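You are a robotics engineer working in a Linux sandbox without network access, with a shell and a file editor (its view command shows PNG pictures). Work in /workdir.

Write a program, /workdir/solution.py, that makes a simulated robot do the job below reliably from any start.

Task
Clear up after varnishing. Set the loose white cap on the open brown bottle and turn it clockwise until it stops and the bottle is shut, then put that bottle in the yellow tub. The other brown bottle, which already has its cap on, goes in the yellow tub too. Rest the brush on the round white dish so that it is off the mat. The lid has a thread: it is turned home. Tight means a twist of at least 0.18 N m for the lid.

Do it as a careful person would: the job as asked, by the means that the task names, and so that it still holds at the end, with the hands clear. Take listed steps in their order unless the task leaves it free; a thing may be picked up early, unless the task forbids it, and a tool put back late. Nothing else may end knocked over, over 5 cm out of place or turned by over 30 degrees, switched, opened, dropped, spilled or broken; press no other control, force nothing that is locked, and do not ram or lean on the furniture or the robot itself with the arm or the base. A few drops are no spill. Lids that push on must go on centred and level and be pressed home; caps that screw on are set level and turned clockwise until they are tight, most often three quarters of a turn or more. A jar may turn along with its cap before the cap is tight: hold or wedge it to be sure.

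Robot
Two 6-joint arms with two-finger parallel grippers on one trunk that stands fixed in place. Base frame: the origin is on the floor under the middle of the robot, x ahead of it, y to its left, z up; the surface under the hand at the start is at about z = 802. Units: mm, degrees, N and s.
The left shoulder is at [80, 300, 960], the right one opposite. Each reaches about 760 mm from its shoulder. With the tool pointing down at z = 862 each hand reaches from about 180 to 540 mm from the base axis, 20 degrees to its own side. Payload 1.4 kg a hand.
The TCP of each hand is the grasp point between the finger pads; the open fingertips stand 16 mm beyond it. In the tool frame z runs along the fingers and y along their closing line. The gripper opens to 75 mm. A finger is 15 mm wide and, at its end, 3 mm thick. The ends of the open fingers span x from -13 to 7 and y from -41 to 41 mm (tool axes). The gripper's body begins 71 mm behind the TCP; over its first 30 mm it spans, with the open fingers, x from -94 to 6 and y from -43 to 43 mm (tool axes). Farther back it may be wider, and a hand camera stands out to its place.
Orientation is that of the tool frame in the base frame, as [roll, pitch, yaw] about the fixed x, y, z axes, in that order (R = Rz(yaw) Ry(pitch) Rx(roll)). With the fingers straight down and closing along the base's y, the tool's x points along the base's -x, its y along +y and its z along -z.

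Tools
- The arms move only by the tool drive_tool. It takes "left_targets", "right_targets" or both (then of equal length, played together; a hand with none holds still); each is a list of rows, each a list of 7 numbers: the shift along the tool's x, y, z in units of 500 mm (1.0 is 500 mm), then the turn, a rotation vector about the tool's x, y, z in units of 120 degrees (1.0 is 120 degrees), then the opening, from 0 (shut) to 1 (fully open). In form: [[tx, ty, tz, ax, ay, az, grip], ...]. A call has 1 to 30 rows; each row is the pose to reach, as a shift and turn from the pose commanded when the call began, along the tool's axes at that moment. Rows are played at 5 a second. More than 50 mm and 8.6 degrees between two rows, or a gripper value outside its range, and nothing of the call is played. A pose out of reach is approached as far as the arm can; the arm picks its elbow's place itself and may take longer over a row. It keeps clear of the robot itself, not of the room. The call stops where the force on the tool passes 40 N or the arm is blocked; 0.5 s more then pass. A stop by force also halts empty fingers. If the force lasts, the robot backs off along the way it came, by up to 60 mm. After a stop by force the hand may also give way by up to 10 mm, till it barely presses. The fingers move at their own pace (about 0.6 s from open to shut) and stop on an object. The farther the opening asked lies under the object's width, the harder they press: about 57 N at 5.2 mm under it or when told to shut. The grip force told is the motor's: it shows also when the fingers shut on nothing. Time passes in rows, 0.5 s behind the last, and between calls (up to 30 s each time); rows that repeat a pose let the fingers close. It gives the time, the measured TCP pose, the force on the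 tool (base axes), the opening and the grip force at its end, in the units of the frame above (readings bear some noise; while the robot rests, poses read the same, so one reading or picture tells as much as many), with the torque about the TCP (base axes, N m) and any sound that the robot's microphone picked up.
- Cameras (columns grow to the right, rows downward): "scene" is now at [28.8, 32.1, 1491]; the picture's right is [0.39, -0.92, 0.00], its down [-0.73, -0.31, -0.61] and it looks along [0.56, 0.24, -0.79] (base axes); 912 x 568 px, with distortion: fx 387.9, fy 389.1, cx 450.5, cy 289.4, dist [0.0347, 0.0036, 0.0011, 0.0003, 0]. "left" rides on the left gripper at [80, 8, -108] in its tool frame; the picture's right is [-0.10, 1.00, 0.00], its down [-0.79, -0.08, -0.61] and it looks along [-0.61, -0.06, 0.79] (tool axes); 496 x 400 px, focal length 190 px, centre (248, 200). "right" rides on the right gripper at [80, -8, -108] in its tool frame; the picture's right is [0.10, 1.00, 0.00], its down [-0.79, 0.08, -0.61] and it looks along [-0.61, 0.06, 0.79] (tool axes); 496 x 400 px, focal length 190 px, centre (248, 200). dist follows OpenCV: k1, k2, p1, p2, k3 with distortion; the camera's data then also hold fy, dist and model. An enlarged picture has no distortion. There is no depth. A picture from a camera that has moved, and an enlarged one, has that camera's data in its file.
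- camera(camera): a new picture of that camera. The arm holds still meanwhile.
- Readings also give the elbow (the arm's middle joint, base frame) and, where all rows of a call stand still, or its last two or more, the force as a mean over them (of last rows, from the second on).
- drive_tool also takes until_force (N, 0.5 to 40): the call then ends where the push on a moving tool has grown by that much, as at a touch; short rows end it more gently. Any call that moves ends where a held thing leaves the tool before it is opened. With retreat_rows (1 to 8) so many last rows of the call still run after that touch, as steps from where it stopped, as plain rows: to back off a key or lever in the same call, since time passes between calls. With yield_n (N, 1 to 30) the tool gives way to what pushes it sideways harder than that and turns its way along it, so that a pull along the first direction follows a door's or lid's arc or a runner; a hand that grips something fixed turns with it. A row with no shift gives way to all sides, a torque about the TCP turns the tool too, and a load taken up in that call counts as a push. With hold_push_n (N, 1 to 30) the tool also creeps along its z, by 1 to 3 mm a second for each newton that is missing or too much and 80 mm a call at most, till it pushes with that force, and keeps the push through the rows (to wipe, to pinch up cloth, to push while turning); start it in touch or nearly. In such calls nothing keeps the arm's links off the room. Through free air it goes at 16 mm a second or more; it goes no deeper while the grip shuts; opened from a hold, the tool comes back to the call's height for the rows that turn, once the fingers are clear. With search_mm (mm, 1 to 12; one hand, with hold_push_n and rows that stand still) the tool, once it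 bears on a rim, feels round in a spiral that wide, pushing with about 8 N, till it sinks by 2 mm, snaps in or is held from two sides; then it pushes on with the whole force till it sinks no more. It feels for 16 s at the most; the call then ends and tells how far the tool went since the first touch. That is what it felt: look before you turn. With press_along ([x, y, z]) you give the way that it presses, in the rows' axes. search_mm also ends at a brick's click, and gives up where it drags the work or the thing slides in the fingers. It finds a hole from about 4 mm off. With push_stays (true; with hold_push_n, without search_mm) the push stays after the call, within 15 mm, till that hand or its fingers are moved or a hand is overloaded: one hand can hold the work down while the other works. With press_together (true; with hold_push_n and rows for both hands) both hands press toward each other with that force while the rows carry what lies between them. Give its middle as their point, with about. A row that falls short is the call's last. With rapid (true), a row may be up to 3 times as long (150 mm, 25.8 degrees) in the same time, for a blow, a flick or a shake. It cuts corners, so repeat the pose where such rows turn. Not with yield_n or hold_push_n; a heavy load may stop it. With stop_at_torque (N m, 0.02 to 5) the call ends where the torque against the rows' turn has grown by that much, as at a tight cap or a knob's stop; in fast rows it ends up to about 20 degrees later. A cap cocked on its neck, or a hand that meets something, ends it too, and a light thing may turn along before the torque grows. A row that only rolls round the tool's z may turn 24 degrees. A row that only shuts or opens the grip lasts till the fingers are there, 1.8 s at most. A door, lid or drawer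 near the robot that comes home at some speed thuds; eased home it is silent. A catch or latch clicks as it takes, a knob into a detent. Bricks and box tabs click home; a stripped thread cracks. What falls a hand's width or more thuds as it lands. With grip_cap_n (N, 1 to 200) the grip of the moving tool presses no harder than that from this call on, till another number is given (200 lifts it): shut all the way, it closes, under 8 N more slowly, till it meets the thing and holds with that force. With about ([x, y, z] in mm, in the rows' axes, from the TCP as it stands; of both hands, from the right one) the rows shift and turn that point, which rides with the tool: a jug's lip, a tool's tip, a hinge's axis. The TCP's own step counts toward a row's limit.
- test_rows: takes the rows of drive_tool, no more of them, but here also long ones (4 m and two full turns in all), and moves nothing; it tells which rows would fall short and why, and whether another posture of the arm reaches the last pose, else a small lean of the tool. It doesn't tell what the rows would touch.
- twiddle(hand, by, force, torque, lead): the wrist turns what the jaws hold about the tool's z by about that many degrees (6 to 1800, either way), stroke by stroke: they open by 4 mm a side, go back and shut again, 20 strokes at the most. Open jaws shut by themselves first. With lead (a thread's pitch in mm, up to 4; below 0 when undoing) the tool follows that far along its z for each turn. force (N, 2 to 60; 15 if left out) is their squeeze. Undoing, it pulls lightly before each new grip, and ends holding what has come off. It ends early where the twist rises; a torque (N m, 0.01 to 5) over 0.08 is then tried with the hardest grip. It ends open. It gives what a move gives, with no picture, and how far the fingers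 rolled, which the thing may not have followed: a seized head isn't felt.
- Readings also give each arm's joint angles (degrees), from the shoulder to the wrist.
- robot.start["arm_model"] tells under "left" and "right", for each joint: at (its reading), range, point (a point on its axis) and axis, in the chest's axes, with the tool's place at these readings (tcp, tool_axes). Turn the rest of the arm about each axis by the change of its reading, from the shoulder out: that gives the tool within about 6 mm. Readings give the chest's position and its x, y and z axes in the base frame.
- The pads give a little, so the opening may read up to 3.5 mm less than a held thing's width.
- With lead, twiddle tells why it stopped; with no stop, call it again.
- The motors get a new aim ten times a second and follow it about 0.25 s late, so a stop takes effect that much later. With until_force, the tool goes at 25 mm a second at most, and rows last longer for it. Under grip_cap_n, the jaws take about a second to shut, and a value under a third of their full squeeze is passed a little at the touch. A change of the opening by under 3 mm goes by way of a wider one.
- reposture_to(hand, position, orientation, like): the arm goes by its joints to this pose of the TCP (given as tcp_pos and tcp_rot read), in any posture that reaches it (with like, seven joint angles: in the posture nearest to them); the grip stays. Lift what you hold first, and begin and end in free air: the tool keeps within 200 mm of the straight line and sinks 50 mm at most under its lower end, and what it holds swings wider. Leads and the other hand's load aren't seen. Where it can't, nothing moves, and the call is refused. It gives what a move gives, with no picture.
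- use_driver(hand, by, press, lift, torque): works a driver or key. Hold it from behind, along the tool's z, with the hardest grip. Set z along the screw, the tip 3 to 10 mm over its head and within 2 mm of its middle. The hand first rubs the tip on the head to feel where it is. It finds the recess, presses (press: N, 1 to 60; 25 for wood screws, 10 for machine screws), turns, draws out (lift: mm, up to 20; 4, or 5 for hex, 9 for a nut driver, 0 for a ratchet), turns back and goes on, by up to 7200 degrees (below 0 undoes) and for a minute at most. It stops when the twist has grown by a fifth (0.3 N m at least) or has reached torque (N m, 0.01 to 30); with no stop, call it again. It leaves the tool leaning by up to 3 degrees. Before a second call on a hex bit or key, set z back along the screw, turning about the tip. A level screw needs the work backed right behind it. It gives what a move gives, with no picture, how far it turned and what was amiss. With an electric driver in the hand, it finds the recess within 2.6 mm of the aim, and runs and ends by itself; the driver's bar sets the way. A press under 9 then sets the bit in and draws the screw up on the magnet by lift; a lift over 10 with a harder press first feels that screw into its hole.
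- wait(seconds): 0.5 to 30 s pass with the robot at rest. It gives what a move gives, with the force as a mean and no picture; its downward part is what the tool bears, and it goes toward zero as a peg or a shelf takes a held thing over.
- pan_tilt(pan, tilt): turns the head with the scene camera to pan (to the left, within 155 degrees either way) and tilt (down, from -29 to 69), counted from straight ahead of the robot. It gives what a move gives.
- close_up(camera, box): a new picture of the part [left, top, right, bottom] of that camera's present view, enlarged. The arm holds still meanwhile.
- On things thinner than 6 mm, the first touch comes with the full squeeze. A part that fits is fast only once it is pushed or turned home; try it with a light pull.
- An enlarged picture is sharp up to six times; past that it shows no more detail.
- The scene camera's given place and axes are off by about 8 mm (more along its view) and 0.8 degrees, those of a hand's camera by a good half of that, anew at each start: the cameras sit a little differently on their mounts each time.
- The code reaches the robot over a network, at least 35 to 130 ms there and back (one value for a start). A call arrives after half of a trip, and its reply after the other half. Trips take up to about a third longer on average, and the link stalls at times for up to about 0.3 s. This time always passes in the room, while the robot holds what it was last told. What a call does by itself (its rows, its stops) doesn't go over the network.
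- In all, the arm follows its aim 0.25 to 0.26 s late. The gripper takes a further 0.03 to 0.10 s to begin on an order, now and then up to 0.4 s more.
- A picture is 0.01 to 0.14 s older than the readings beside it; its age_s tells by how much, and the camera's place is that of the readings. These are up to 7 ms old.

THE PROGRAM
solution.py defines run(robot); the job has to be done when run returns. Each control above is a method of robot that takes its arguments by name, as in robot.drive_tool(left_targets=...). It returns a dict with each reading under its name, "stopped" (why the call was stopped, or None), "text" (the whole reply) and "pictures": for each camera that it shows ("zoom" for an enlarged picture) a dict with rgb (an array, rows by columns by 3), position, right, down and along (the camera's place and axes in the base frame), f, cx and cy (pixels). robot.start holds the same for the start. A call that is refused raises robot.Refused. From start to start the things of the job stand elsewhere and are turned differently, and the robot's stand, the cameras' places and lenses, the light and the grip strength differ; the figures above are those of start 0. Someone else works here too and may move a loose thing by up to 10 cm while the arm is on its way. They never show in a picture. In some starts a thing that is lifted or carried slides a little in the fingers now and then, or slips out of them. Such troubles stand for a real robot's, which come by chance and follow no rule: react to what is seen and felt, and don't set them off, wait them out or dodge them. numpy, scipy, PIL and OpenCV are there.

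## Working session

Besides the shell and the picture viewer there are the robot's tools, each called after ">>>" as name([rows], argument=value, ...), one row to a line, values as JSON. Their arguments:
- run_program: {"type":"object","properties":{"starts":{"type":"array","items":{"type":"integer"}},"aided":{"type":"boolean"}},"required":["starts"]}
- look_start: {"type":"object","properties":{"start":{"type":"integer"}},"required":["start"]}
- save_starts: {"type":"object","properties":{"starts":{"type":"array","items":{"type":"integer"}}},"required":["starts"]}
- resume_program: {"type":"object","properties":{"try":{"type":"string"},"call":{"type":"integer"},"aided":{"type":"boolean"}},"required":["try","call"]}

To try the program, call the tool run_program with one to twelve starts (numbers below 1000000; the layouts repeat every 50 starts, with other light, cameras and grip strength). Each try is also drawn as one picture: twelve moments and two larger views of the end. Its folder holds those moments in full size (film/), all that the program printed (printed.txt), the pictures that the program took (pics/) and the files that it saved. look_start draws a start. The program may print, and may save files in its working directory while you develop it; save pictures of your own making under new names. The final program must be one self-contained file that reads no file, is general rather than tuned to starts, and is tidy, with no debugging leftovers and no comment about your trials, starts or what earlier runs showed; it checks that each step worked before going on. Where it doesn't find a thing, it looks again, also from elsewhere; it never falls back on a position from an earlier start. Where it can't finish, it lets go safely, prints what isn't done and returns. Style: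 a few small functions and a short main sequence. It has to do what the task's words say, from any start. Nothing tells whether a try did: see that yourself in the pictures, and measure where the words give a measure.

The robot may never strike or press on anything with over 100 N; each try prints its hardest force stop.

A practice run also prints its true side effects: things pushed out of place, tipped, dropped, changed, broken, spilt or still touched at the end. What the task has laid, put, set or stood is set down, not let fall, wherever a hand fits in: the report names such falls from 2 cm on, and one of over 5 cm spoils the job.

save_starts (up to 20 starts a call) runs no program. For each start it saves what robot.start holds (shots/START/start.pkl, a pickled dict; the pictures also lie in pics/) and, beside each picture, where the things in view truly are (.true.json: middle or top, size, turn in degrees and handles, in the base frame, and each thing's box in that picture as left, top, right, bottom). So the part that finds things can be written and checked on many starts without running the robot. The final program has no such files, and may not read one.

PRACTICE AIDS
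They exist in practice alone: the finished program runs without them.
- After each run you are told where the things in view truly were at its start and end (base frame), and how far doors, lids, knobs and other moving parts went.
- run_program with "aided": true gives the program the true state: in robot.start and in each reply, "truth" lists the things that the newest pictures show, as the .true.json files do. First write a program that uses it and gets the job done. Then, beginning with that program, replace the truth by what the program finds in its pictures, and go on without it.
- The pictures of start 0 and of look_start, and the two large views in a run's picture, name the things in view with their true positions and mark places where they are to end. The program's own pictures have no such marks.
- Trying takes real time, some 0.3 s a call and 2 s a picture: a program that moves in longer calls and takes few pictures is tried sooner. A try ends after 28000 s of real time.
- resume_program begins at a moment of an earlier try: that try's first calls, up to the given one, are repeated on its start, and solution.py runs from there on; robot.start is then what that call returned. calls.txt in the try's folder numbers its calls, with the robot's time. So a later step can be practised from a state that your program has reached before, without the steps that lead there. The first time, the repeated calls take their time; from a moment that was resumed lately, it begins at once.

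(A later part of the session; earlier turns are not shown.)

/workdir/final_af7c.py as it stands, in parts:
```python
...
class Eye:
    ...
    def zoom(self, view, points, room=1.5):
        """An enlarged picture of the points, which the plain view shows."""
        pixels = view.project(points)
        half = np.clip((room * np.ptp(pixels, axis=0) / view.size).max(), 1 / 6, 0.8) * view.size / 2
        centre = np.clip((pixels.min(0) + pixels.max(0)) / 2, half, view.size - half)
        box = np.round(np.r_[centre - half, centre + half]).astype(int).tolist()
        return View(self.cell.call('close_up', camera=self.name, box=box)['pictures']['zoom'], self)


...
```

>>> run_program(starts=[213,214,215,216,217,218,219,220,221,222,223,224])

```text
start 213: the program ran to its end; ended at 475 s after 284 calls; force stops 0; side effects: none; picture: runs/054_start213/film.png
truly, at the start (base frame, mm): varnish bottle middle [445.0, -68.0, 839.0], turned -52.0 degrees; yellow parts tub middle [703.0, 185.0, 829.0], turned -62.0 degrees; varnish bottle middle [515.0, 80.0, 835.0], turned -90.0 degrees; glue brush middle [419.0, 153.0, 808.0], turned 69.0 degrees; glue dish middle [626.0, 441.0, 816.0], turned -122.0 degrees; long spacer block middle [570.0, -436.0, 825.0], turned -90.0 degrees; lid middle [515.0, 80.0, 867.0], turned -90.0 degrees; lid middle [635.0, -160.0, 807.0], turned -90.0 degrees; taped riser block middle [602.0, 662.0, 881.0], turned -90.0 degrees
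truly, at the end (base frame, mm): varnish bottle middle [694.0, 221.0, 843.0], turned -47.0 degrees; yellow parts tub middle [703.0, 185.0, 829.0], turned -62.0 degrees; varnish bottle middle [701.0, 145.0, 839.0], turned -63.0 degrees; glue brush middle [631.0, 444.0, 836.0], turned -148.0 degrees; glue dish middle [626.0, 441.0, 816.0], turned -122.0 degrees; long spacer block middle [570.0, -436.0, 825.0], turned -90.0 degrees

start 214: the program ran to its end; ended at 437 s after 286 calls; force stops 0; side effects: none; picture: runs/054_start214/film.png
truly, at the start (base frame, mm): varnish bottle middle [471.0, -218.0, 839.0], turned 118.0 degrees; yellow parts tub middle [725.0, -19.0, 829.0], turned -91.0 degrees; varnish bottle middle [460.0, 0.0, 835.0], turned -90.0 degrees; glue brush middle [389.0, 169.0, 808.0], turned 171.0 degrees; glue dish middle [573.0, 347.0, 816.0], turned 164.0 degrees; lid middle [460.0, 0.0, 867.0], turned -90.0 degrees; long spacer block middle [620.0, -336.0, 825.0], turned -90.0 degrees; lid middle [580.0, -240.0, 807.0], turned -90.0 degrees
truly, at the end (base frame, mm): varnish bottle middle [707.0, -51.0, 843.0], turned 156.0 degrees; yellow parts tub middle [725.0, -19.0, 829.0], turned -91.0 degrees; varnish bottle middle [711.0, 15.0, 839.0], turned -119.0 degrees; glue brush middle [583.0, 346.0, 835.0], turned -166.0 degrees; glue dish middle [573.0, 347.0, 816.0], turned 164.0 degrees; long spacer block middle [620.0, -336.0, 825.0], turned -90.0 degrees

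start 215: the program ran to its end; ended at 430 s after 270 calls; force stops 0; side effects: none; picture: runs/054_start215/film.png
truly, at the start (base frame, mm): varnish bottle middle [452.0, -131.0, 839.0], turned 38.0 degrees; yellow parts tub middle [754.0, -10.0, 829.0], turned -68.0 degrees; varnish bottle middle [517.0, 30.0, 835.0], turned -90.0 degrees; glue brush middle [448.0, 222.0, 808.0], turned 2.0 degrees; glue dish middle [610.0, 262.0, 816.0], turned -133.0 degrees; long spacer block middle [520.0, -486.0, 825.0], turned -90.0 degrees; lid middle [637.0, -210.0, 807.0], turned -90.0 degrees; lid middle [517.0, 30.0, 867.0], turned -90.0 degrees; taped riser block middle [552.0, 612.0, 881.0], turned -90.0 degrees
truly, at the end (base frame, mm): varnish bottle middle [723.0, -55.0, 843.0], turned 37.0 degrees; yellow parts tub middle [735.0, -18.0, 829.0], turned -76.0 degrees; varnish bottle middle [701.0, 15.0, 839.0], turned -75.0 degrees; glue brush middle [595.0, 261.0, 835.0], turned 0.0 degrees; glue dish middle [610.0, 262.0, 816.0], turned -133.0 degrees; long spacer block middle [520.0, -486.0, 825.0], turned -90.0 degrees; taped riser block middle [552.0, 612.0, 881.0], turned -90.0 degrees

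start 216: the program ran to its end; ended at 421 s after 263 calls; force stops 0; side effects: none; picture: runs/054_start216/film.png
truly, at the start (base frame, mm): varnish bottle middle [426.0, -7.0, 839.0], turned -126.0 degrees; yellow parts tub middle [588.0, 95.0, 829.0], turned -86.0 degrees; varnish bottle middle [410.0, 213.0, 835.0], turned -90.0 degrees; glue brush middle [414.0, 466.0, 808.0], turned 53.0 degrees; glue dish middle [559.0, 375.0, 816.0], turned -138.0 degrees; lid middle [410.0, 213.0, 867.0], turned -90.0 degrees; long spacer block middle [570.0, -486.0, 825.0], turned -90.0 degrees; lid middle [530.0, -27.0, 807.0], turned -90.0 degrees; taped riser block middle [602.0, 612.0, 881.0], turned -90.0 degrees; short stop block middle [585.0, 688.0, 980.0], turned -110.0 degrees
truly, at the end (base frame, mm): varnish bottle middle [573.0, 58.0, 843.0], turned -118.0 degrees; yellow parts tub middle [588.0, 95.0, 829.0], turned -86.0 degrees; varnish bottle middle [593.0, 133.0, 839.0], turned -160.0 degrees; glue brush middle [544.0, 365.0, 835.0], turned 28.0 degrees; glue dish middle [559.0, 375.0, 816.0], turned -138.0 degrees; long spacer block middle [570.0, -486.0, 825.0], turned -90.0 degrees

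start 217: the program ran to its end; ended at 396 s after 245 calls; force stops 0; side effects: none; picture: runs/054_start217/film.png
truly, at the start (base frame, mm): varnish bottle middle [418.0, -245.0, 839.0], turned -111.0 degrees; yellow parts tub middle [707.0, -10.0, 829.0], turned 178.0 degrees; varnish bottle middle [438.0, 30.0, 835.0], turned -90.0 degrees; glue brush middle [449.0, 195.0, 808.0], turned -90.0 degrees; glue dish middle [649.0, 214.0, 816.0], turned -105.0 degrees; lid middle [558.0, -210.0, 807.0], turned -90.0 degrees; lid middle [438.0, 30.0, 867.0], turned -90.0 degrees; long spacer block middle [670.0, -486.0, 825.0], turned -90.0 degrees; taped riser block middle [702.0, 612.0, 881.0], turned -90.0 degrees
truly, at the end (base frame, mm): varnish bottle middle [671.0, 4.0, 843.0], turned -98.0 degrees; yellow parts tub middle [707.0, -10.0, 829.0], turned 178.0 degrees; varnish bottle middle [719.0, -34.0, 839.0], turned -123.0 degrees; glue brush middle [639.0, 216.0, 835.0], turned -13.0 degrees; glue dish middle [649.0, 214.0, 816.0], turned -105.0 degrees

start 218: the program ran to its end; ended at 425 s after 263 calls; force stops 0; side effects: none; picture: runs/054_start218/film.png
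truly, at the start (base frame, mm): varnish bottle middle [411.0, 24.0, 839.0], turned -1.0 degrees; yellow parts tub middle [613.0, 61.0, 829.0], turned 70.0 degrees; varnish bottle middle [410.0, 146.0, 835.0], turned -90.0 degrees; glue brush middle [401.0, 258.0, 808.0], turned -6.0 degrees; glue dish middle [517.0, 349.0, 816.0], turned -16.0 degrees; lid middle [410.0, 146.0, 867.0], turned -90.0 degrees; lid middle [530.0, -94.0, 807.0], turned -90.0 degrees; long spacer block middle [570.0, -486.0, 825.0], turned -90.0 degrees; taped riser block middle [602.0, 612.0, 881.0], turned -90.0 degrees
truly, at the end (base frame, mm): varnish bottle middle [583.0, 34.0, 843.0], turned -25.0 degrees; yellow parts tub middle [613.0, 61.0, 829.0], turned 70.0 degrees; varnish bottle middle [602.0, 97.0, 839.0], turned -35.0 degrees; glue brush middle [500.0, 346.0, 835.0], turned 14.0 degrees; glue dish middle [517.0, 349.0, 816.0], turned -16.0 degrees; long spacer block middle [570.0, -486.0, 825.0], turned -90.0 degrees

start 219: the program ran to its end; ended at 437 s after 252 calls; force stops 0; side effects: none; picture: runs/054_start219/film.png
truly, at the start (base frame, mm): varnish bottle middle [457.0, -78.0, 839.0], turned 8.0 degrees; yellow parts tub middle [730.0, 20.0, 829.0], turned 125.0 degrees; varnish bottle middle [467.0, 80.0, 835.0], turned -90.0 degrees; glue brush middle [410.0, 225.0, 808.0], turned -162.0 degrees; glue dish middle [678.0, 275.0, 816.0], turned 89.0 degrees; long spacer block middle [520.0, -436.0, 825.0], turned -90.0 degrees; lid middle [467.0, 80.0, 867.0], turned -90.0 degrees; lid middle [587.0, -160.0, 807.0], turned -90.0 degrees; taped riser block middle [552.0, 662.0, 881.0], turned -90.0 degrees
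truly, at the end (base frame, mm): varnish bottle middle [729.0, -17.0, 843.0], turned -16.0 degrees; yellow parts tub middle [730.0, 20.0, 829.0], turned 125.0 degrees; varnish bottle middle [720.0, 54.0, 839.0], turned -130.0 degrees; glue brush middle [697.0, 276.0, 835.0], turned 179.0 degrees; glue dish middle [678.0, 275.0, 816.0], turned 89.0 degrees; long spacer block middle [520.0, -436.0, 825.0], turned -90.0 degrees

start 220: the program ran to its end; ended at 416 s after 274 calls; force stops 0; side effects: none; picture: runs/054_start220/film.png
truly, at the start (base frame, mm): varnish bottle middle [476.0, -404.0, 839.0], turned -83.0 degrees; yellow parts tub middle [698.0, -150.0, 829.0], turned 113.0 degrees; varnish bottle middle [460.0, -127.0, 835.0], turned -90.0 degrees; glue brush middle [446.0, 26.0, 808.0], turned -61.0 degrees; glue dish middle [561.0, 209.0, 816.0], turned -14.0 degrees; taped riser block middle [652.0, 562.0, 881.0], turned -90.0 degrees; long spacer block middle [620.0, -536.0, 825.0], turned -90.0 degrees; lid middle [580.0, -367.0, 807.0], turned -90.0 degrees; lid middle [460.0, -127.0, 867.0], turned -90.0 degrees
truly, at the end (base frame, mm): varnish bottle middle [665.0, -126.0, 843.0], turned -10.0 degrees; yellow parts tub middle [698.0, -150.0, 829.0], turned 113.0 degrees; varnish bottle middle [692.0, -186.0, 839.0], turned -52.0 degrees; glue brush middle [550.0, 213.0, 835.0], turned -15.0 degrees; glue dish middle [561.0, 209.0, 816.0], turned -14.0 degrees

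start 221: the program ran to its end; ended at 427 s after 275 calls; force stops 0; side effects: none; picture: runs/054_start221/film.png
truly, at the start (base frame, mm): varnish bottle middle [415.0, -252.0, 839.0], turned -71.0 degrees; yellow parts tub middle [608.0, 13.0, 829.0], turned 39.0 degrees; varnish bottle middle [372.0, 30.0, 835.0], turned -90.0 degrees; glue brush middle [374.0, 195.0, 808.0], turned 81.0 degrees; glue dish middle [585.0, 291.0, 816.0], turned -74.0 degrees; lid middle [492.0, -210.0, 807.0], turned -90.0 degrees; lid middle [372.0, 30.0, 867.0], turned -90.0 degrees; long spacer block middle [620.0, -486.0, 825.0], turned -90.0 degrees; taped riser block middle [652.0, 612.0, 881.0], turned -90.0 degrees
truly, at the end (base frame, mm): varnish bottle middle [586.0, -22.0, 843.0], turned -66.0 degrees; yellow parts tub middle [608.0, 13.0, 829.0], turned 39.0 degrees; varnish bottle middle [619.0, 45.0, 839.0], turned -23.0 degrees; glue brush middle [602.0, 289.0, 835.0], turned -179.0 degrees; glue dish middle [585.0, 291.0, 816.0], turned -74.0 degrees; lid middle [586.0, -22.0, 879.0], turned 35.0 degrees

start 222: the program ran to its end; ended at 408 s after 254 calls; force stops 0; side effects: none; picture: runs/054_start222/film.png
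truly, at the start (base frame, mm): varnish bottle middle [405.0, -76.0, 839.0], turned 68.0 degrees; yellow parts tub middle [673.0, -86.0, 829.0], turned -123.0 degrees; varnish bottle middle [410.0, -11.0, 835.0], turned -90.0 degrees; glue brush middle [374.0, 165.0, 808.0], turned -121.0 degrees; glue dish middle [568.0, 227.0, 816.0], turned 8.0 degrees; lid middle [530.0, -251.0, 807.0], turned -90.0 degrees; long spacer block middle [570.0, -486.0, 825.0], turned -90.0 degrees; lid middle [410.0, -11.0, 867.0], turned -90.0 degrees; taped riser block middle [602.0, 612.0, 881.0], turned -90.0 degrees; short stop block middle [585.0, 688.0, 980.0], turned -110.0 degrees
truly, at the end (base frame, mm): varnish bottle middle [661.0, -121.0, 843.0], turned 20.0 degrees; yellow parts tub middle [673.0, -86.0, 829.0], turned -123.0 degrees; varnish bottle middle [675.0, -48.0, 839.0], turned -94.0 degrees; glue brush middle [580.0, 223.0, 835.0], turned 165.0 degrees; glue dish middle [568.0, 227.0, 816.0], turned 8.0 degrees; long spacer block middle [570.0, -486.0, 825.0], turned -90.0 degrees

start 223: the program ran to its end; ended at 435 s after 258 calls; force stops 0; side effects: none; picture: runs/054_start223/film.png
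truly, at the start (base frame, mm): varnish bottle middle [347.0, -121.0, 839.0], turned -7.0 degrees; yellow parts tub middle [644.0, -135.0, 829.0], turned 110.0 degrees; varnish bottle middle [417.0, -20.0, 835.0], turned -90.0 degrees; glue brush middle [356.0, 142.0, 808.0], turned 94.0 degrees; glue dish middle [612.0, 231.0, 816.0], turned -90.0 degrees; lid middle [537.0, -260.0, 807.0], turned -90.0 degrees; lid middle [417.0, -20.0, 867.0], turned -90.0 degrees; long spacer block middle [620.0, -536.0, 825.0], turned -90.0 degrees; taped riser block middle [652.0, 562.0, 881.0], turned -90.0 degrees; short stop block middle [635.0, 638.0, 980.0], turned -110.0 degrees
truly, at the end (base frame, mm): varnish bottle middle [634.0, -171.0, 843.0], turned -26.0 degrees; yellow parts tub middle [644.0, -135.0, 829.0], turned 110.0 degrees; varnish bottle middle [644.0, -99.0, 839.0], turned -159.0 degrees; glue brush middle [624.0, 234.0, 835.0], turned 179.0 degrees; glue dish middle [612.0, 231.0, 816.0], turned -90.0 degrees; lid middle [634.0, -171.0, 879.0], turned 56.0 degrees

start 224: the program ran to its end; ended at 384 s after 244 calls; force stops 0; side effects: none; picture: runs/054_start224/film.png
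truly, at the start (base frame, mm): varnish bottle middle [397.0, -292.0, 840.0], turned -153.0 degrees; yellow parts tub middle [637.0, -196.0, 829.0], turned -79.0 degrees; varnish bottle middle [410.0, -140.0, 835.0], turned -90.0 degrees; glue brush middle [349.0, 68.0, 808.0], turned -121.0 degrees; glue dish middle [520.0, 90.0, 816.0], turned -90.0 degrees; lid middle [410.0, -140.0, 867.0], turned -90.0 degrees; long spacer block middle [570.0, -486.0, 825.0], turned -90.0 degrees; taped riser block middle [602.0, 612.0, 881.0], turned -90.0 degrees
truly, at the end (base frame, mm): varnish bottle middle [610.0, -170.0, 843.0], turned -107.0 degrees; yellow parts tub middle [637.0, -196.0, 829.0], turned -79.0 degrees; varnish bottle middle [622.0, -234.0, 839.0], turned -138.0 degrees; glue brush middle [525.0, 95.0, 836.0], turned -135.0 degrees; glue dish middle [520.0, 90.0, 816.0], turned -90.0 degrees; lid middle [622.0, -234.0, 871.0], turned -138.0 degrees; lid middle [610.0, -170.0, 879.0], turned 60.0 degrees; long spacer block middle [570.0, -486.0, 825.0], turned -90.0 degrees
```

```bash
cd /workdir && md5sum solution.py final_af7c.py
```

```text
af7c294d1c29c570c11b6c075d85e212  solution.py
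af7c294d1c29c570c11b6c075d85e212  final_af7c.py
```

>>> run_program(starts=[40,41,42,43,44,45,46,47,48,49])

```text
start 40: the program ran to its end; ended at 395 s after 244 calls; force stops 0; side effects: none; picture: runs/055_start40/film.png
truly, at the start (base frame, mm): varnish bottle middle [387.0, -82.0, 839.0], turned -82.0 degrees; yellow parts tub middle [598.0, 125.0, 829.0], turned 147.0 degrees; varnish bottle middle [360.0, 158.0, 835.0], turned -90.0 degrees; glue brush middle [330.0, 258.0, 808.0], turned -148.0 degrees; glue dish middle [516.0, 333.0, 816.0], turned -57.0 degrees; lid middle [360.0, 158.0, 867.0], turned -90.0 degrees; long spacer block middle [520.0, -486.0, 825.0], turned -90.0 degrees; lid middle [480.0, -82.0, 807.0], turned -90.0 degrees; taped riser block middle [552.0, 612.0, 881.0], turned -90.0 degrees
truly, at the end (base frame, mm): varnish bottle middle [575.0, 155.0, 843.0], turned 8.0 degrees; yellow parts tub middle [598.0, 125.0, 829.0], turned 147.0 degrees; varnish bottle middle [611.0, 93.0, 839.0], turned -107.0 degrees; glue brush middle [525.0, 324.0, 835.0], turned 166.0 degrees; glue dish middle [516.0, 333.0, 816.0], turned -57.0 degrees; long spacer block middle [520.0, -486.0, 825.0], turned -90.0 degrees; taped riser block middle [552.0, 612.0, 881.0], turned -90.0 degrees; short stop block middle [535.0, 688.0, 980.0], turned -110.0 degrees

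start 41: the program ran to its end; ended at 418 s after 251 calls; force stops 0; side effects: none; picture: runs/055_start41/film.png
truly, at the start (base frame, mm): varnish bottle middle [496.0, -59.0, 839.0], turned -47.0 degrees; yellow parts tub middle [636.0, 37.0, 829.0], turned 58.0 degrees; varnish bottle middle [518.0, 30.0, 835.0], turned -90.0 degrees; glue brush middle [457.0, 197.0, 808.0], turned -7.0 degrees; glue dish middle [635.0, 349.0, 816.0], turned 131.0 degrees; lid middle [638.0, -210.0, 807.0], turned -90.0 degrees; lid middle [518.0, 30.0, 867.0], turned -90.0 degrees; long spacer block middle [620.0, -486.0, 825.0], turned -90.0 degrees; taped riser block middle [652.0, 612.0, 881.0], turned -90.0 degrees
truly, at the end (base frame, mm): varnish bottle middle [604.0, 19.0, 843.0], turned -65.0 degrees; yellow parts tub middle [636.0, 37.0, 829.0], turned 58.0 degrees; varnish bottle middle [635.0, 75.0, 839.0], turned -91.0 degrees; glue brush middle [626.0, 348.0, 836.0], turned 15.0 degrees; glue dish middle [635.0, 349.0, 816.0], turned 131.0 degrees

start 42: the program ran to its end; ended at 416 s after 272 calls; force stops 0; side effects: none; picture: runs/055_start42/film.png
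truly, at the start (base frame, mm): varnish bottle middle [421.0, -158.0, 839.0], turned -177.0 degrees; yellow parts tub middle [555.0, -201.0, 829.0], turned -174.0 degrees; varnish bottle middle [360.0, -119.0, 835.0], turned -90.0 degrees; glue brush middle [303.0, 92.0, 808.0], turned -159.0 degrees; glue dish middle [503.0, 235.0, 816.0], turned 51.0 degrees; lid middle [480.0, -359.0, 807.0], turned -90.0 degrees; lid middle [360.0, -119.0, 867.0], turned -90.0 degrees; long spacer block middle [520.0, -436.0, 825.0], turned -90.0 degrees; taped riser block middle [552.0, 662.0, 881.0], turned -90.0 degrees
truly, at the end (base frame, mm): varnish bottle middle [511.0, -191.0, 843.0], turned -177.0 degrees; yellow parts tub middle [555.0, -201.0, 829.0], turned -174.0 degrees; varnish bottle middle [581.0, -215.0, 839.0], turned -159.0 degrees; glue brush middle [513.0, 232.0, 835.0], turned 166.0 degrees; glue dish middle [503.0, 235.0, 816.0], turned 51.0 degrees; lid middle [511.0, -191.0, 879.0], turned 135.0 degrees; long spacer block middle [520.0, -436.0, 825.0], turned -90.0 degrees; lid middle [581.0, -215.0, 871.0], turned -159.0 degrees

start 43: the program ran to its end; ended at 417 s after 255 calls; force stops 0; side effects: none; picture: runs/055_start43/film.png
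truly, at the start (base frame, mm): varnish bottle middle [433.0, -251.0, 839.0], turned -55.0 degrees; yellow parts tub middle [651.0, -49.0, 829.0], turned -156.0 degrees; varnish bottle middle [410.0, -20.0, 835.0], turned -90.0 degrees; glue brush middle [367.0, 145.0, 808.0], turned -73.0 degrees; glue dish middle [572.0, 337.0, 816.0], turned -88.0 degrees; lid middle [530.0, -260.0, 807.0], turned -90.0 degrees; lid middle [410.0, -20.0, 867.0], turned -90.0 degrees; long spacer block middle [620.0, -536.0, 825.0], turned -90.0 degrees; taped riser block middle [652.0, 562.0, 881.0], turned -90.0 degrees; short stop block middle [635.0, 638.0, 980.0], turned -110.0 degrees
truly, at the end (base frame, mm): varnish bottle middle [621.0, -78.0, 843.0], turned -50.0 degrees; yellow parts tub middle [651.0, -49.0, 829.0], turned -156.0 degrees; varnish bottle middle [669.0, -19.0, 839.0], turned -127.0 degrees; glue brush middle [554.0, 328.0, 835.0], turned 32.0 degrees; glue dish middle [572.0, 337.0, 816.0], turned -89.0 degrees; lid middle [621.0, -78.0, 880.0], turned 37.0 degrees

start 44: the program ran to its end; ended at 470 s after 288 calls; force stops 0; side effects: none; picture: runs/055_start44/film.png
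truly, at the start (base frame, mm): varnish bottle middle [485.0, -354.0, 839.0], turned 71.0 degrees; yellow parts tub middle [625.0, -138.0, 829.0], turned -33.0 degrees; varnish bottle middle [460.0, -219.0, 835.0], turned -90.0 degrees; glue brush middle [379.0, -87.0, 808.0], turned 72.0 degrees; glue dish middle [570.0, 11.0, 816.0], turned -90.0 degrees; taped riser block middle [652.0, 562.0, 881.0], turned -90.0 degrees; lid middle [580.0, -459.0, 807.0], turned -90.0 degrees; long spacer block middle [620.0, -536.0, 825.0], turned -90.0 degrees; lid middle [460.0, -219.0, 867.0], turned -90.0 degrees
truly, at the end (base frame, mm): varnish bottle middle [599.0, -112.0, 843.0], turned 85.0 degrees; yellow parts tub middle [625.0, -138.0, 829.0], turned -33.0 degrees; varnish bottle middle [633.0, -171.0, 839.0], turned -34.0 degrees; glue brush middle [580.0, 6.0, 835.0], turned 150.0 degrees; glue dish middle [570.0, 11.0, 816.0], turned -90.0 degrees; lid middle [599.0, -112.0, 879.0], turned 98.0 degrees; lid middle [633.0, -171.0, 871.0], turned -34.0 degrees
Trouble: the left arm did not get there: stopped in row 10 (left hand): the held thing left the tool; the commanded pose is now the measured one

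start 45: the program ran to its end; ended at 393 s after 242 calls; force stops 0; side effects: none; picture: runs/055_start45/film.png
truly, at the start (base frame, mm): varnish bottle middle [483.0, -151.0, 839.0], turned 156.0 degrees; yellow parts tub middle [715.0, -100.0, 829.0], turned 157.0 degrees; varnish bottle middle [501.0, -70.0, 835.0], turned -90.0 degrees; glue brush middle [559.0, 51.0, 808.0], turned 19.0 degrees; glue dish middle [727.0, 218.0, 816.0], turned -6.0 degrees; lid middle [621.0, -310.0, 807.0], turned -90.0 degrees; lid middle [501.0, -70.0, 867.0], turned -90.0 degrees
truly, at the end (base frame, mm): varnish bottle middle [689.0, -74.0, 843.0], turned 157.0 degrees; yellow parts tub middle [715.0, -100.0, 829.0], turned 157.0 degrees; varnish bottle middle [735.0, -125.0, 839.0], turned -126.0 degrees; glue brush middle [707.0, 221.0, 835.0], turned -1.0 degrees; glue dish middle [727.0, 218.0, 816.0], turned -6.0 degrees

start 46: the program ran to its end; ended at 398 s after 247 calls; force stops 0; side effects: none; picture: runs/055_start46/film.png
truly, at the start (base frame, mm): varnish bottle middle [410.0, -87.0, 839.0], turned 167.0 degrees; yellow parts tub middle [606.0, -80.0, 829.0], turned -91.0 degrees; varnish bottle middle [460.0, 10.0, 835.0], turned -90.0 degrees; glue brush middle [433.0, 237.0, 808.0], turned 77.0 degrees; glue dish middle [673.0, 166.0, 816.0], turned -129.0 degrees; lid middle [580.0, -230.0, 807.0], turned -90.0 degrees; lid middle [460.0, 10.0, 867.0], turned -90.0 degrees; taped riser block middle [652.0, 462.0, 881.0], turned -90.0 degrees; short stop block middle [635.0, 538.0, 980.0], turned -110.0 degrees; long spacer block middle [620.0, -636.0, 825.0], turned -90.0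 degrees
truly, at the end (base frame, mm): varnish bottle middle [583.0, -49.0, 843.0], turned 163.0 degrees; yellow parts tub middle [606.0, -80.0, 829.0], turned -91.0 degrees; varnish bottle middle [616.0, -111.0, 839.0], turned -105.0 degrees; glue brush middle [655.0, 167.0, 835.0], turned -18.0 degrees; glue dish middle [673.0, 166.0, 816.0], turned -129.0 degrees; lid middle [616.0, -111.0, 871.0], turned -105.0 degrees; lid middle [583.0, -49.0, 879.0], turned 67.0 degrees

start 47: the program ran to its end; ended at 762 s after 530 calls; force stops 0; side effects: glue brush was dropped, not set down; picture: runs/055_start47/film.png
truly, at the start (base frame, mm): varnish bottle middle [495.0, -150.0, 839.0], turned 2.0 degrees; yellow parts tub middle [526.0, -12.0, 829.0], turned -97.0 degrees; varnish bottle middle [295.0, -20.0, 835.0], turned -90.0 degrees; glue brush middle [342.0, 135.0, 808.0], turned 13.0 degrees; glue dish middle [526.0, 160.0, 816.0], turned -134.0 degrees; lid middle [415.0, -260.0, 807.0], turned -90.0 degrees; lid middle [295.0, -20.0, 867.0], turned -90.0 degrees; long spacer block middle [570.0, -536.0, 825.0], turned -90.0 degrees; taped riser block middle [602.0, 562.0, 881.0], turned -90.0 degrees; short stop block middle [585.0, 638.0, 980.0], turned -110.0 degrees
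truly, at the end (base frame, mm): varnish bottle middle [511.0, 30.0, 843.0], turned 25.0 degrees; yellow parts tub middle [526.0, -12.0, 829.0], turned -97.0 degrees; varnish bottle middle [530.0, -47.0, 839.0], turned -82.0 degrees; glue brush middle [386.0, 153.0, 808.0], turned 3.0 degrees; glue dish middle [526.0, 160.0, 816.0], turned -134.0 degrees; lid middle [530.0, -47.0, 871.0], turned -82.0 degrees; long spacer block middle [570.0, -536.0, 825.0], turned -90.0 degrees; lid middle [511.0, 30.0, 879.0], turned 83.0 degrees
Trouble: the right arm did not get there: stopped in row 4 (left hand): the held thing left the tool; the commanded pose is now the measured one
Trouble: the right arm did not get there: stopped in row 4 (left hand): the held thing left the tool; the commanded pose is now the measured one
Trouble: the right arm does not get where it should
Trouble: drive_tool was refused: row 1 steps farther than a row can; nothing moved
Trouble: the right arm does not get where it should
Trouble: drive_tool was refused: row 1 steps farther than a row can; nothing moved
Trouble: the left arm did not get there: stopped in row 8 (left hand): the held thing left the tool; the commanded pose is now the measured one
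Not done: the brush is not at the dish

start 48: the program ran to its end; ended at 479 s after 283 calls; force stops 0; side effects: none; picture: runs/055_start48/film.png
truly, at the start (base frame, mm): varnish bottle middle [496.0, 49.0, 839.0], turned 74.0 degrees; yellow parts tub middle [670.0, 185.0, 829.0], turned 127.0 degrees; varnish bottle middle [460.0, 260.0, 835.0], turned -90.0 degrees; glue brush middle [407.0, 406.0, 808.0], turned 140.0 degrees; lid middle [460.0, 260.0, 867.0], turned -90.0 degrees; lid middle [580.0, 20.0, 807.0], turned -90.0 degrees; taped riser block middle [652.0, 662.0, 881.0], turned -90.0 degrees
truly, at the end (base frame, mm): varnish bottle middle [659.0, 217.0, 843.0], turned 91.0 degrees; yellow parts tub middle [670.0, 185.0, 829.0], turned 127.0 degrees; varnish bottle middle [672.0, 147.0, 839.0], turned -128.0 degrees; glue brush middle [723.0, 476.0, 836.0], turned -165.0 degrees; glue dish middle [716.0, 472.0, 816.0], turned -171.0 degrees; long spacer block middle [620.0, -436.0, 825.0], turned -90.0 degrees

start 49: the program ran to its end; ended at 946 s after 609 calls; force stops 0; side effects: none; picture: runs/055_start49/film.png
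truly, at the start (base frame, mm): varnish bottle middle [554.0, -59.0, 839.0], turned -10.0 degrees; yellow parts tub middle [772.0, -48.0, 829.0], turned -82.0 degrees; varnish bottle middle [589.0, 80.0, 835.0], turned -90.0 degrees; glue brush middle [538.0, 283.0, 808.0], turned -121.0 degrees; glue dish middle [775.0, 359.0, 816.0], turned -153.0 degrees; lid middle [589.0, 80.0, 867.0], turned -90.0 degrees; lid middle [709.0, -160.0, 807.0], turned -90.0 degrees; taped riser block middle [652.0, 662.0, 881.0], turned -90.0 degrees
truly, at the end (base frame, mm): varnish bottle middle [738.0, -89.0, 843.0], turned -17.0 degrees; yellow parts tub middle [757.0, -53.0, 829.0], turned -89.0 degrees; varnish bottle middle [733.0, -21.0, 839.0], turned -104.0 degrees; glue brush middle [444.0, 5.0, 808.0], turned 149.0 degrees; glue dish middle [775.0, 359.0, 816.0], turned -153.0 degrees; long spacer block middle [620.0, -436.0, 825.0], turned -90.0 degrees
Trouble: the brush cannot be brought to the dish
Trouble: the brush cannot be brought to the dish
Trouble: the brush cannot be brought to the dish
Trouble: the brush cannot be brought to the dish
Trouble: the brush cannot be brought to the dish
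Not done: the brush is not at the dish
```

View /workdir/runs/055_start47/film.png

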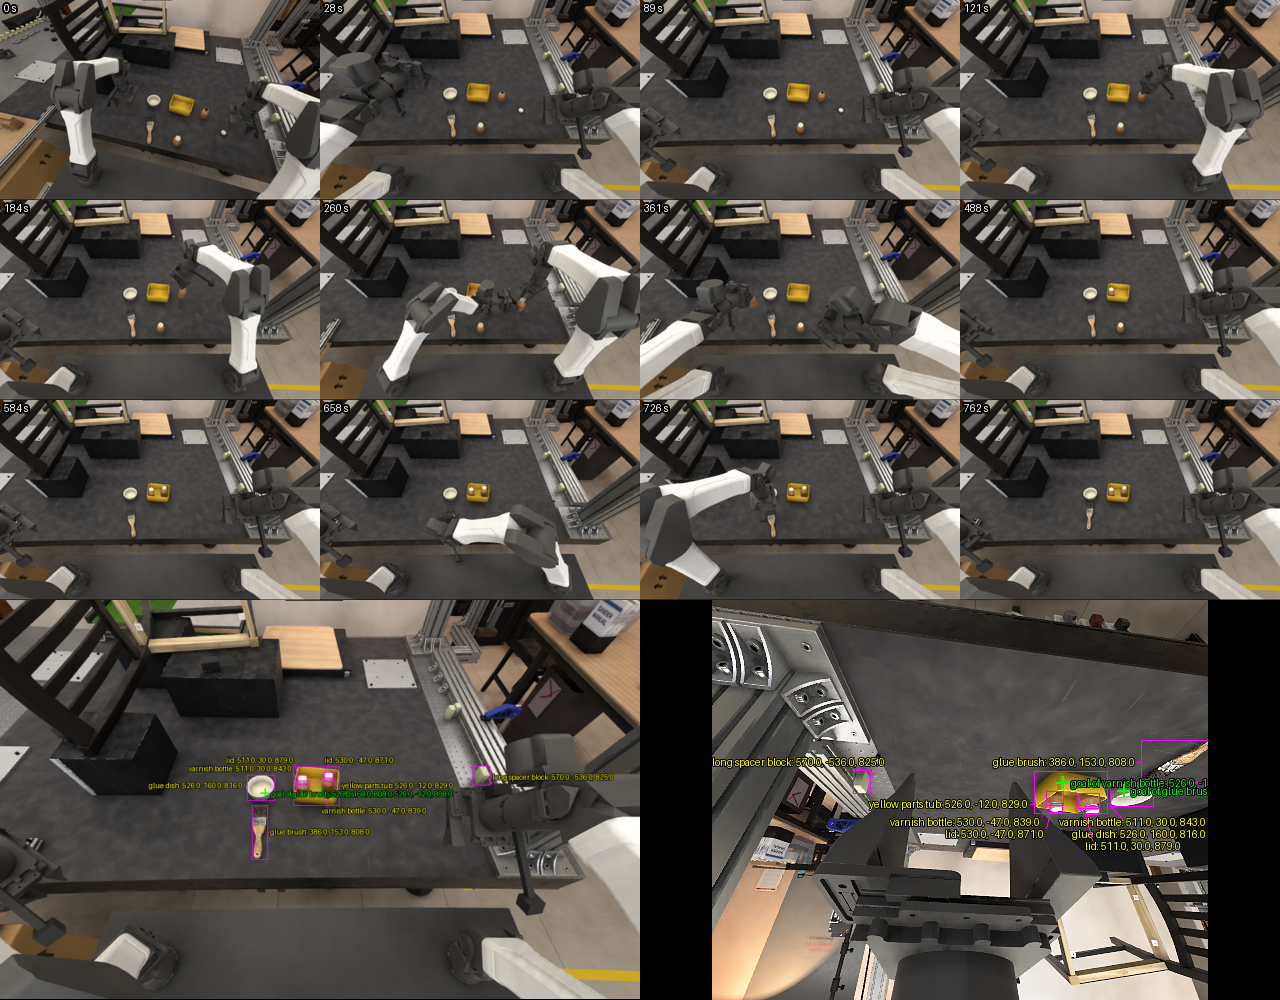

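View /workdir/runs/055_start49/film.png

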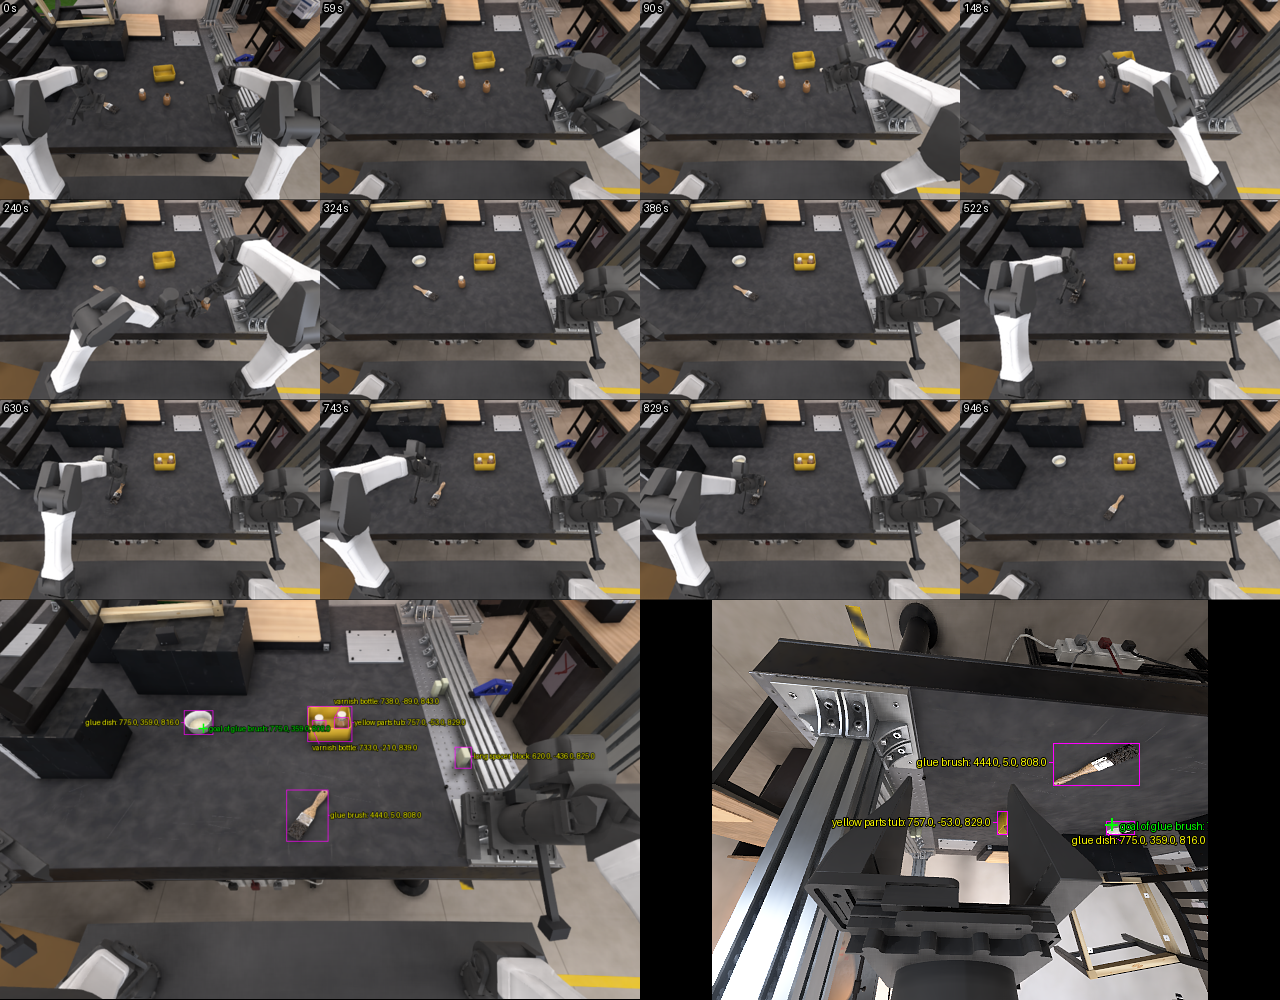

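```bash
cd /workdir && ls src && sed -n 195,530p runs/055_start47/calls.txt | sed 's/drive_tool/D/;s/close_up/z/;s/camera/C/;s/ s / /' | tr '\n' ';'; echo; cat dev.py
```

```text
a_geometry.py
b_vision.py
c_robot.py
d_sensing.py
e_planning.py
f_skills.py
g_main.py
195 361.1 D;196 365.3 D;197 367.5 D;198 367.6 C;199 367.8 z;200 369.9 D;201 370.8 D;202 371.6 D;203 372.4 D;204 373.2 D;205 374.0 D;206 374.8 D;207 375.6 D;208 376.4 D;209 377.2 D;210 378.1 D;211 378.9 D;212 379.7 D;213 381.7 D;214 383.3 D;215 384.1 D;216 384.9 D;217 385.8 D;218 386.6 D;219 387.4 D;220 388.2 D;221 389.0 D;222 389.8 D;223 391.5 D;224 392.7 D;225 394.3 D;226 398.8 D;227 403.2 D;228 403.3 C;229 403.4 z;230 405.7 D;231 406.6 D;232 407.4 D;233 408.2 D;234 409.1 D;235 409.9 D;236 410.7 D;237 411.5 D;238 412.3 D;239 413.1 D;240 413.9 D;241 414.7 D;242 415.5 D;243 416.7 D;244 418.6 D;245 420.2 D;246 422.2 D;247 424.6 D;248 426.2 D;249 430.3 D;250 434.3 D;251 434.4 C;252 434.5 z;253 436.8 D;254 437.6 D;255 438.4 D;256 439.2 D;257 440.0 D;258 440.8 D;259 441.6 D;260 442.4 D;261 443.3 D;262 444.1 D;263 444.9 D;264 445.7 D;265 446.5 D;266 447.7 D;267 449.3 D;268 451.4 D;269 453.6 D;270 458.0 D;271 462.4 D;272 463.9 D;273 466.9 D;274 467.0 C;275 467.2 z;276 468.9 D;277 469.0 C;278 469.1 z;279 471.4 D;280 473.2 D;281 475.7 D;282 476.9 D;283 478.7 D;284 483.5 D;285 488.4 D;286 488.5 C;287 488.7 z;288 488.9 z;289 489.1 z;290 489.3 z;291 489.5 z;292 492.4 D;293 498.0 D;294 498.1 C;295 498.3 z;296 500.0 D;297 500.1 C;298 500.4 z;299 502.7 D;300 503.5 D;301 504.3 D;302 505.1 D;303 506.0 D;304 507.2 D;305 508.9 D;306 511.7 D;307 515.0 D;308 515.1 C;309 515.2 z;310 517.2 D;311 517.3 C;312 517.4 z;313 519.5 D;314 521.3 D;315 522.1 D;316 522.9 D;317 523.7 D;318 526.1 D;319 527.3 D;320 529.2 D;321 535.1 D;322 535.2 C;323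 535.4 z;324 535.6 z;325 535.8 z;326 536.0 z;327 536.2 z;328 537.8 D;329 541.8 D;330 545.8 D;331 545.9 C;332 546.1 z;333 548.4 D;334 549.2 reposture_to;335 549.3 C;336 549.6 z;337 551.1 D;338 551.9 reposture_to;339 552.7 D;340 553.5 reposture_to;341 554.3 D;342 555.1 reposture_to;343 555.9 D;344 556.7 reposture_to;345 557.5 D;346 558.3 reposture_to;347 559.1 D;348 559.9 reposture_to;349 560.7 D;350 561.5 reposture_to;351 562.3 D;352 563.1 reposture_to;353 564.0 D;354 564.8 reposture_to;355 565.6 D;356 566.4 reposture_to;357 567.2 D;358 568.0 reposture_to;359 568.8 D;360 569.6 reposture_to;361 570.4 D;362 571.2 reposture_to;363 572.5 D;364 574.7 D;365 578.9 D;366 583.1 D;367 584.3 D;368 584.4 C;369 584.6 z;370 584.8 z;371 585.0 z;372 585.3 z;373 585.6 z;374 587.1 D;375 591.3 D;376 595.6 D;377 595.7 C;378 595.9 z;379 598.0 D;380 598.8 reposture_to;381 598.9 C;382 599.0 z;383 600.5 D;384 601.4 reposture_to;385 602.2 D;386 603.0 reposture_to;387 603.8 D;388 604.6 reposture_to;389 605.4 D;390 606.2 reposture_to;391 607.0 D;392 608.1 reposture_to;393 608.9 D;394 609.7 reposture_to;395 610.5 D;396 611.3 reposture_to;397 612.6 D;398 615.0 D;399 619.2 D;400 623.4 D;401 624.6 D;402 624.8 C;403 625.0 z;404 625.1 z;405 625.4 z;406 625.9 z;407 626.0 z;408 627.5 D;409 631.7 D;410 635.9 D;411 636.0 C;412 636.2 z;413 638.4 D;414 639.2 reposture_to;415 639.3 C;416 639.4 z;417 640.9 D;418 641.7 reposture_to;419 642.5 D;420 643.3 reposture_to;421 644.1 D;422 645.0 reposture_to;423 645.8 D;424 646.6 reposture_to;425 647.4 D;426 648.2 reposture_to;427 649.0 D;428 649.8 reposture_to;429 650.6 D;430 651.4 reposture_to;431 652.2 D;432 653.0 reposture_to;433 653.8 D;434 654.7 reposture_to;435 655.5 D;436 656.3 reposture_to;437 657.1 D;438 657.9 reposture_to;439 658.7 D;440 659.5 reposture_to;441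 660.3 D;442 661.1 reposture_to;443 662.3 D;444 664.5 D;445 668.7 D;446 673.0 D;447 674.0 D;448 674.1 C;449 674.3 z;450 674.5 z;451 674.7 z;452 675.0 z;453 675.2 z;454 676.8 D;455 681.1 D;456 685.3 D;457 685.4 C;458 685.5 z;459 687.6 D;460 688.4 reposture_to;461 688.6 C;462 688.7 z;463 690.2 D;464 691.1 reposture_to;465 691.9 D;466 692.7 reposture_to;467 693.5 D;468 694.3 reposture_to;469 695.1 D;470 695.9 reposture_to;471 696.7 D;472 697.5 reposture_to;473 698.3 D;474 699.1 reposture_to;475 700.0 D;476 700.8 reposture_to;477 702.1 D;478 704.5 D;479 708.8 D;480 713.0 D;481 714.0 D;482 714.1 C;483 714.3 z;484 714.5 z;485 714.8 z;486 715.0 z;487 715.2 z;488 716.7 D;489 721.0 D;490 725.2 D;491 725.3 C;492 725.7 z;493 725.9 C;494 726.1 z;495 728.6 D;496 728.8 C;497 728.9 z;498 729.4 z;499 729.6 C;500 729.9 z;501 732.4 D;502 733.2 D;503 734.0 D;504 734.8 D;505 735.6 D;506 736.4 D;507 737.2 D;508 738.1 D;509 738.9 D;510 739.7 D;511 740.5 D;512 741.3 D;513 742.1 D;514 743.9 D;515 745.1 D;516 747.9 D;517 750.0 D;518 751.0 D;519 752.2 D;520 756.4 D;521 760.6 D;522 760.7 C;523 761.0 z;524 761.1 z;525 761.4 z;526 762.0 z;527 762.2 z;528 762.4 z;
import numpy as np, cv2, pickle, json, time
from scipy.spatial.transform import Rotation as Rot
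def Rx(a): return Rot.from_euler('x',a,degrees=True).as_matrix()
def Ry(a): return Rot.from_euler('y',a,degrees=True).as_matrix()
def Rz(a): return Rot.from_euler('z',a,degrees=True).as_matrix()
DOWN=np.diag([-1.,1,-1])
SG={'left':-1,'right':1}
UP,FORE,BEND,WR=264.0,252.2,13.75,73.9
OFF=np.array([44.,0,166.4])
def fk(side,q):
    s=SG[side]; q1,q2,q4,q5,q6,q7=q
    A=Rz(s*q1); z=np.array([0,0,1.])
    W=np.array([60,-300*s,960.])+A@(np.array([20,0,0])+UP*Ry(q2)@z+FORE*Ry(q2+q4-BEND)@z+WR*Ry(q2+q4+q5)@z)
    R=A@Ry(q2+q4+q5-180)@Rx(-s*(q6-90))@Rz(-s*q7)@DOWN
    return W+R@OFF,R
def ik(side,p,R):
    s=SG[side]; W=p-R@OFF-[60,-300*s,960.]
    a=np.degrees(np.arctan2(W[1],W[0]))
    b,c,d=Rot.from_matrix(Rz(-a)@R@DOWN).as_euler('YXZ',degrees=True)
    r=np.hypot(W[0],W[1])-20+WR*np.sin(np.radians(b)); h=W[2]+WR*np.cos(np.radians(b))
    D=np.hypot(r,h)
    e=np.arccos(np.clip((D*D-UP**2-FORE**2)/(2*UP*FORE),-1,1))
    q2=np.degrees(np.arctan2(r,h)-np.arctan2(FORE*np.sin(e),UP+FORE*np.cos(e)))
    q4=np.degrees(e)+BEND
    return np.array([s*a,q2,q4,b+180-q2-q4,90-s*c,-s*d]),D
def tool(az,tilt=0): return Rz(az)@Ry(-tilt)@DOWN
def Q(r,side): return np.delete(np.array(r[side+'_joint angles']),2)
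def pose(r,side): return np.array(r[side+'_tcp_pos']),Rot.from_euler('xyz',r[side+'_tcp_rot'],degrees=True).as_matrix()
def names(tr):
    T={}
    for th in tr:
        n=th['name']
        if n=='varnish bottle': n='open' if th['size'][2]>70 else 'shut'
        if n=='lid': n='cap' if 'cap' not in T and th['centre'][2]<830 else 'lid2'
        T[{'yellow parts tub':'tub','glue brush':'brush','glue dish':'dish'}.get(n,n)]=th
    return T
def proj(p,X):
    X=np.atleast_2d(X)-p['position']
    x=X@p['right']/(X@p['along']); y=X@p['down']/(X@p['along'])
    if 'dist' in p:
        k1,k2,p1,p2,k3=p['dist']; r2=x*x+y*y; g=1+k1*r2+k2*r2**2+k3*r2**3
        x,y=x*g+2*p1*x*y+p2*(r2+2*x*x), y*g+p1*(r2+2*y*y)+2*p2*x*y
    return np.c_[p['cx']+p['f']*x,p['cy']+p.get('fy',p['f'])*y]
def loadpic(path):
    p=json.load(open(path+'.json'))
    for k in ('position','right','down','along'): p[k]=np.array(p[k])
    p['rgb']=cv2.cvtColor(cv2.imread(path+'.png'),cv2.COLOR_BGR2RGB)
    return p
class Log:
    def __init__(s,robot):
        s.r=robot; s.start=robot.start; s.Refused=robot.Refused; s.n=0; s.f=open('log.pkl','wb'); s.last=robot.start; s.tag=None; s.cell=None
        s.put('start',{},robot.start)
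    def put(s,name,kw,r):
        r=dict(r); r['pictures']={k:{a:b for a,b in v.items() if a!='rgb'} for k,v in r.get('pictures',{}).items()}
        pickle.dump((s.n,name,kw,r,s.tag),s.f); s.f.flush()
    def __getattr__(s,name):
        def f(**kw):
            if s.cell: c=s.cell; s.tag=dict(things=dict(c.things),arms={a.name:(a.frame(),a.load) for a in c.arms},mean=c.belief.mean.copy(),slots=dict(c.belief.slots),cpu=time.process_time())
            s.n+=1; r=getattr(s.r,name)(**kw); s.put(name,kw,r)
            if 'left_tcp_pos' in r: s.last=r
            return r
        return f
def readlog(d):
    out=[]; f=open(d+'/log.pkl','rb')
    while True:
        try: out.append(pickle.load(f))
        except EOFError: return out
class Arm:
    def __init__(s,robot,side):
        s.robot,s.side=robot,side; s.cmd=pose(robot.start,side); s.grip=1.0
    def read(s): return pose(s.robot.last,s.side)
    def to(s,p,R=None,grip=None,step=40,hold=0,**kw):
        p0,R0=s.cmd; R=R0 if R is None else R; p=np.array(p,float)
        if grip is not None: s.grip=grip
        w=Rot.from_matrix(R0.T@R).as_rotvec(degrees=True); d=R0.T@(p-p0)
        n=int(max(1,np.ceil(np.linalg.norm(d)/step),np.ceil(np.linalg.norm(w)/8)))
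        rows=[[*(d*k/n/500),*(w*k/n/120),s.grip] for k in range(1,n+1)]
        rows=[[float(x) for x in r] for r in rows+[rows[-1]]*hold]
        r=s.robot.drive_tool(**{s.side+'_targets':rows},**kw)
        s.cmd=(p,R); return r
LIM=np.array([[-148,173],[-88,118],[2,175],[-88,88],[2,178],[-118,118]])
def okq(side,p,R,m=4,Dmax=505):
    q,D=ik(side,np.array(p,float),R)
    return D<Dmax and np.all(q>LIM[:,0]+m) and np.all(q<LIM[:,1]-m)
def nomcam(side,p,R):
    s=-SG[side]
    al=np.array([-0.61,-0.06*s,0.79]); ri=np.array([-0.10*s,1,0]); al/=np.linalg.norm(al); ri-=al*(al@ri); ri/=np.linalg.norm(ri)
    return dict(position=p+R@[80,8*s,-108],right=R@ri,down=R@np.cross(al,ri),along=R@al,f=189.6,cx=248,cy=200)
def jto(a,q1,grip=None,**kw):
    p0,R0=a.cmd; q0,_=ik(a.side,p0,R0)
    if grip is not None: a.grip=grip
    n=1
    while True:
        P=[fk(a.side,q0+(q1-q0)*k/n) for k in range(n+1)]
        if all(np.linalg.norm(A[0]-B[0])<42 and Rot.from_matrix(A[1].T@B[1]).magnitude()<np.radians(8) for A,B in zip(P,P[1:])): break
        n+=1
    P=P[1:]
    while P:
        p0,R0=a.cmd
        rows=[[*map(float,R0.T@(p-p0)/500),*map(float,Rot.from_matrix(R0.T@R).as_rotvec(degrees=True)/120),a.grip] for p,R in P[:20]]
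        r=a.robot.drive_tool(**{a.side+'_targets':rows},**kw); a.cmd=P[:20][-1]; P=P[20:]
    return r
def picmap(d):
    import glob
    fs=[f[:-4] for f in sorted(glob.glob(d+'/pics/*.png'),key=lambda f:int(f.split('/')[-1].split('_')[0])) if not f.split('/')[-1].startswith('000_')]
    ns=[n for n,name,kw,r,tag in readlog(d) if r['pictures'] and n>0]
    return dict(zip(ns,fs))
```

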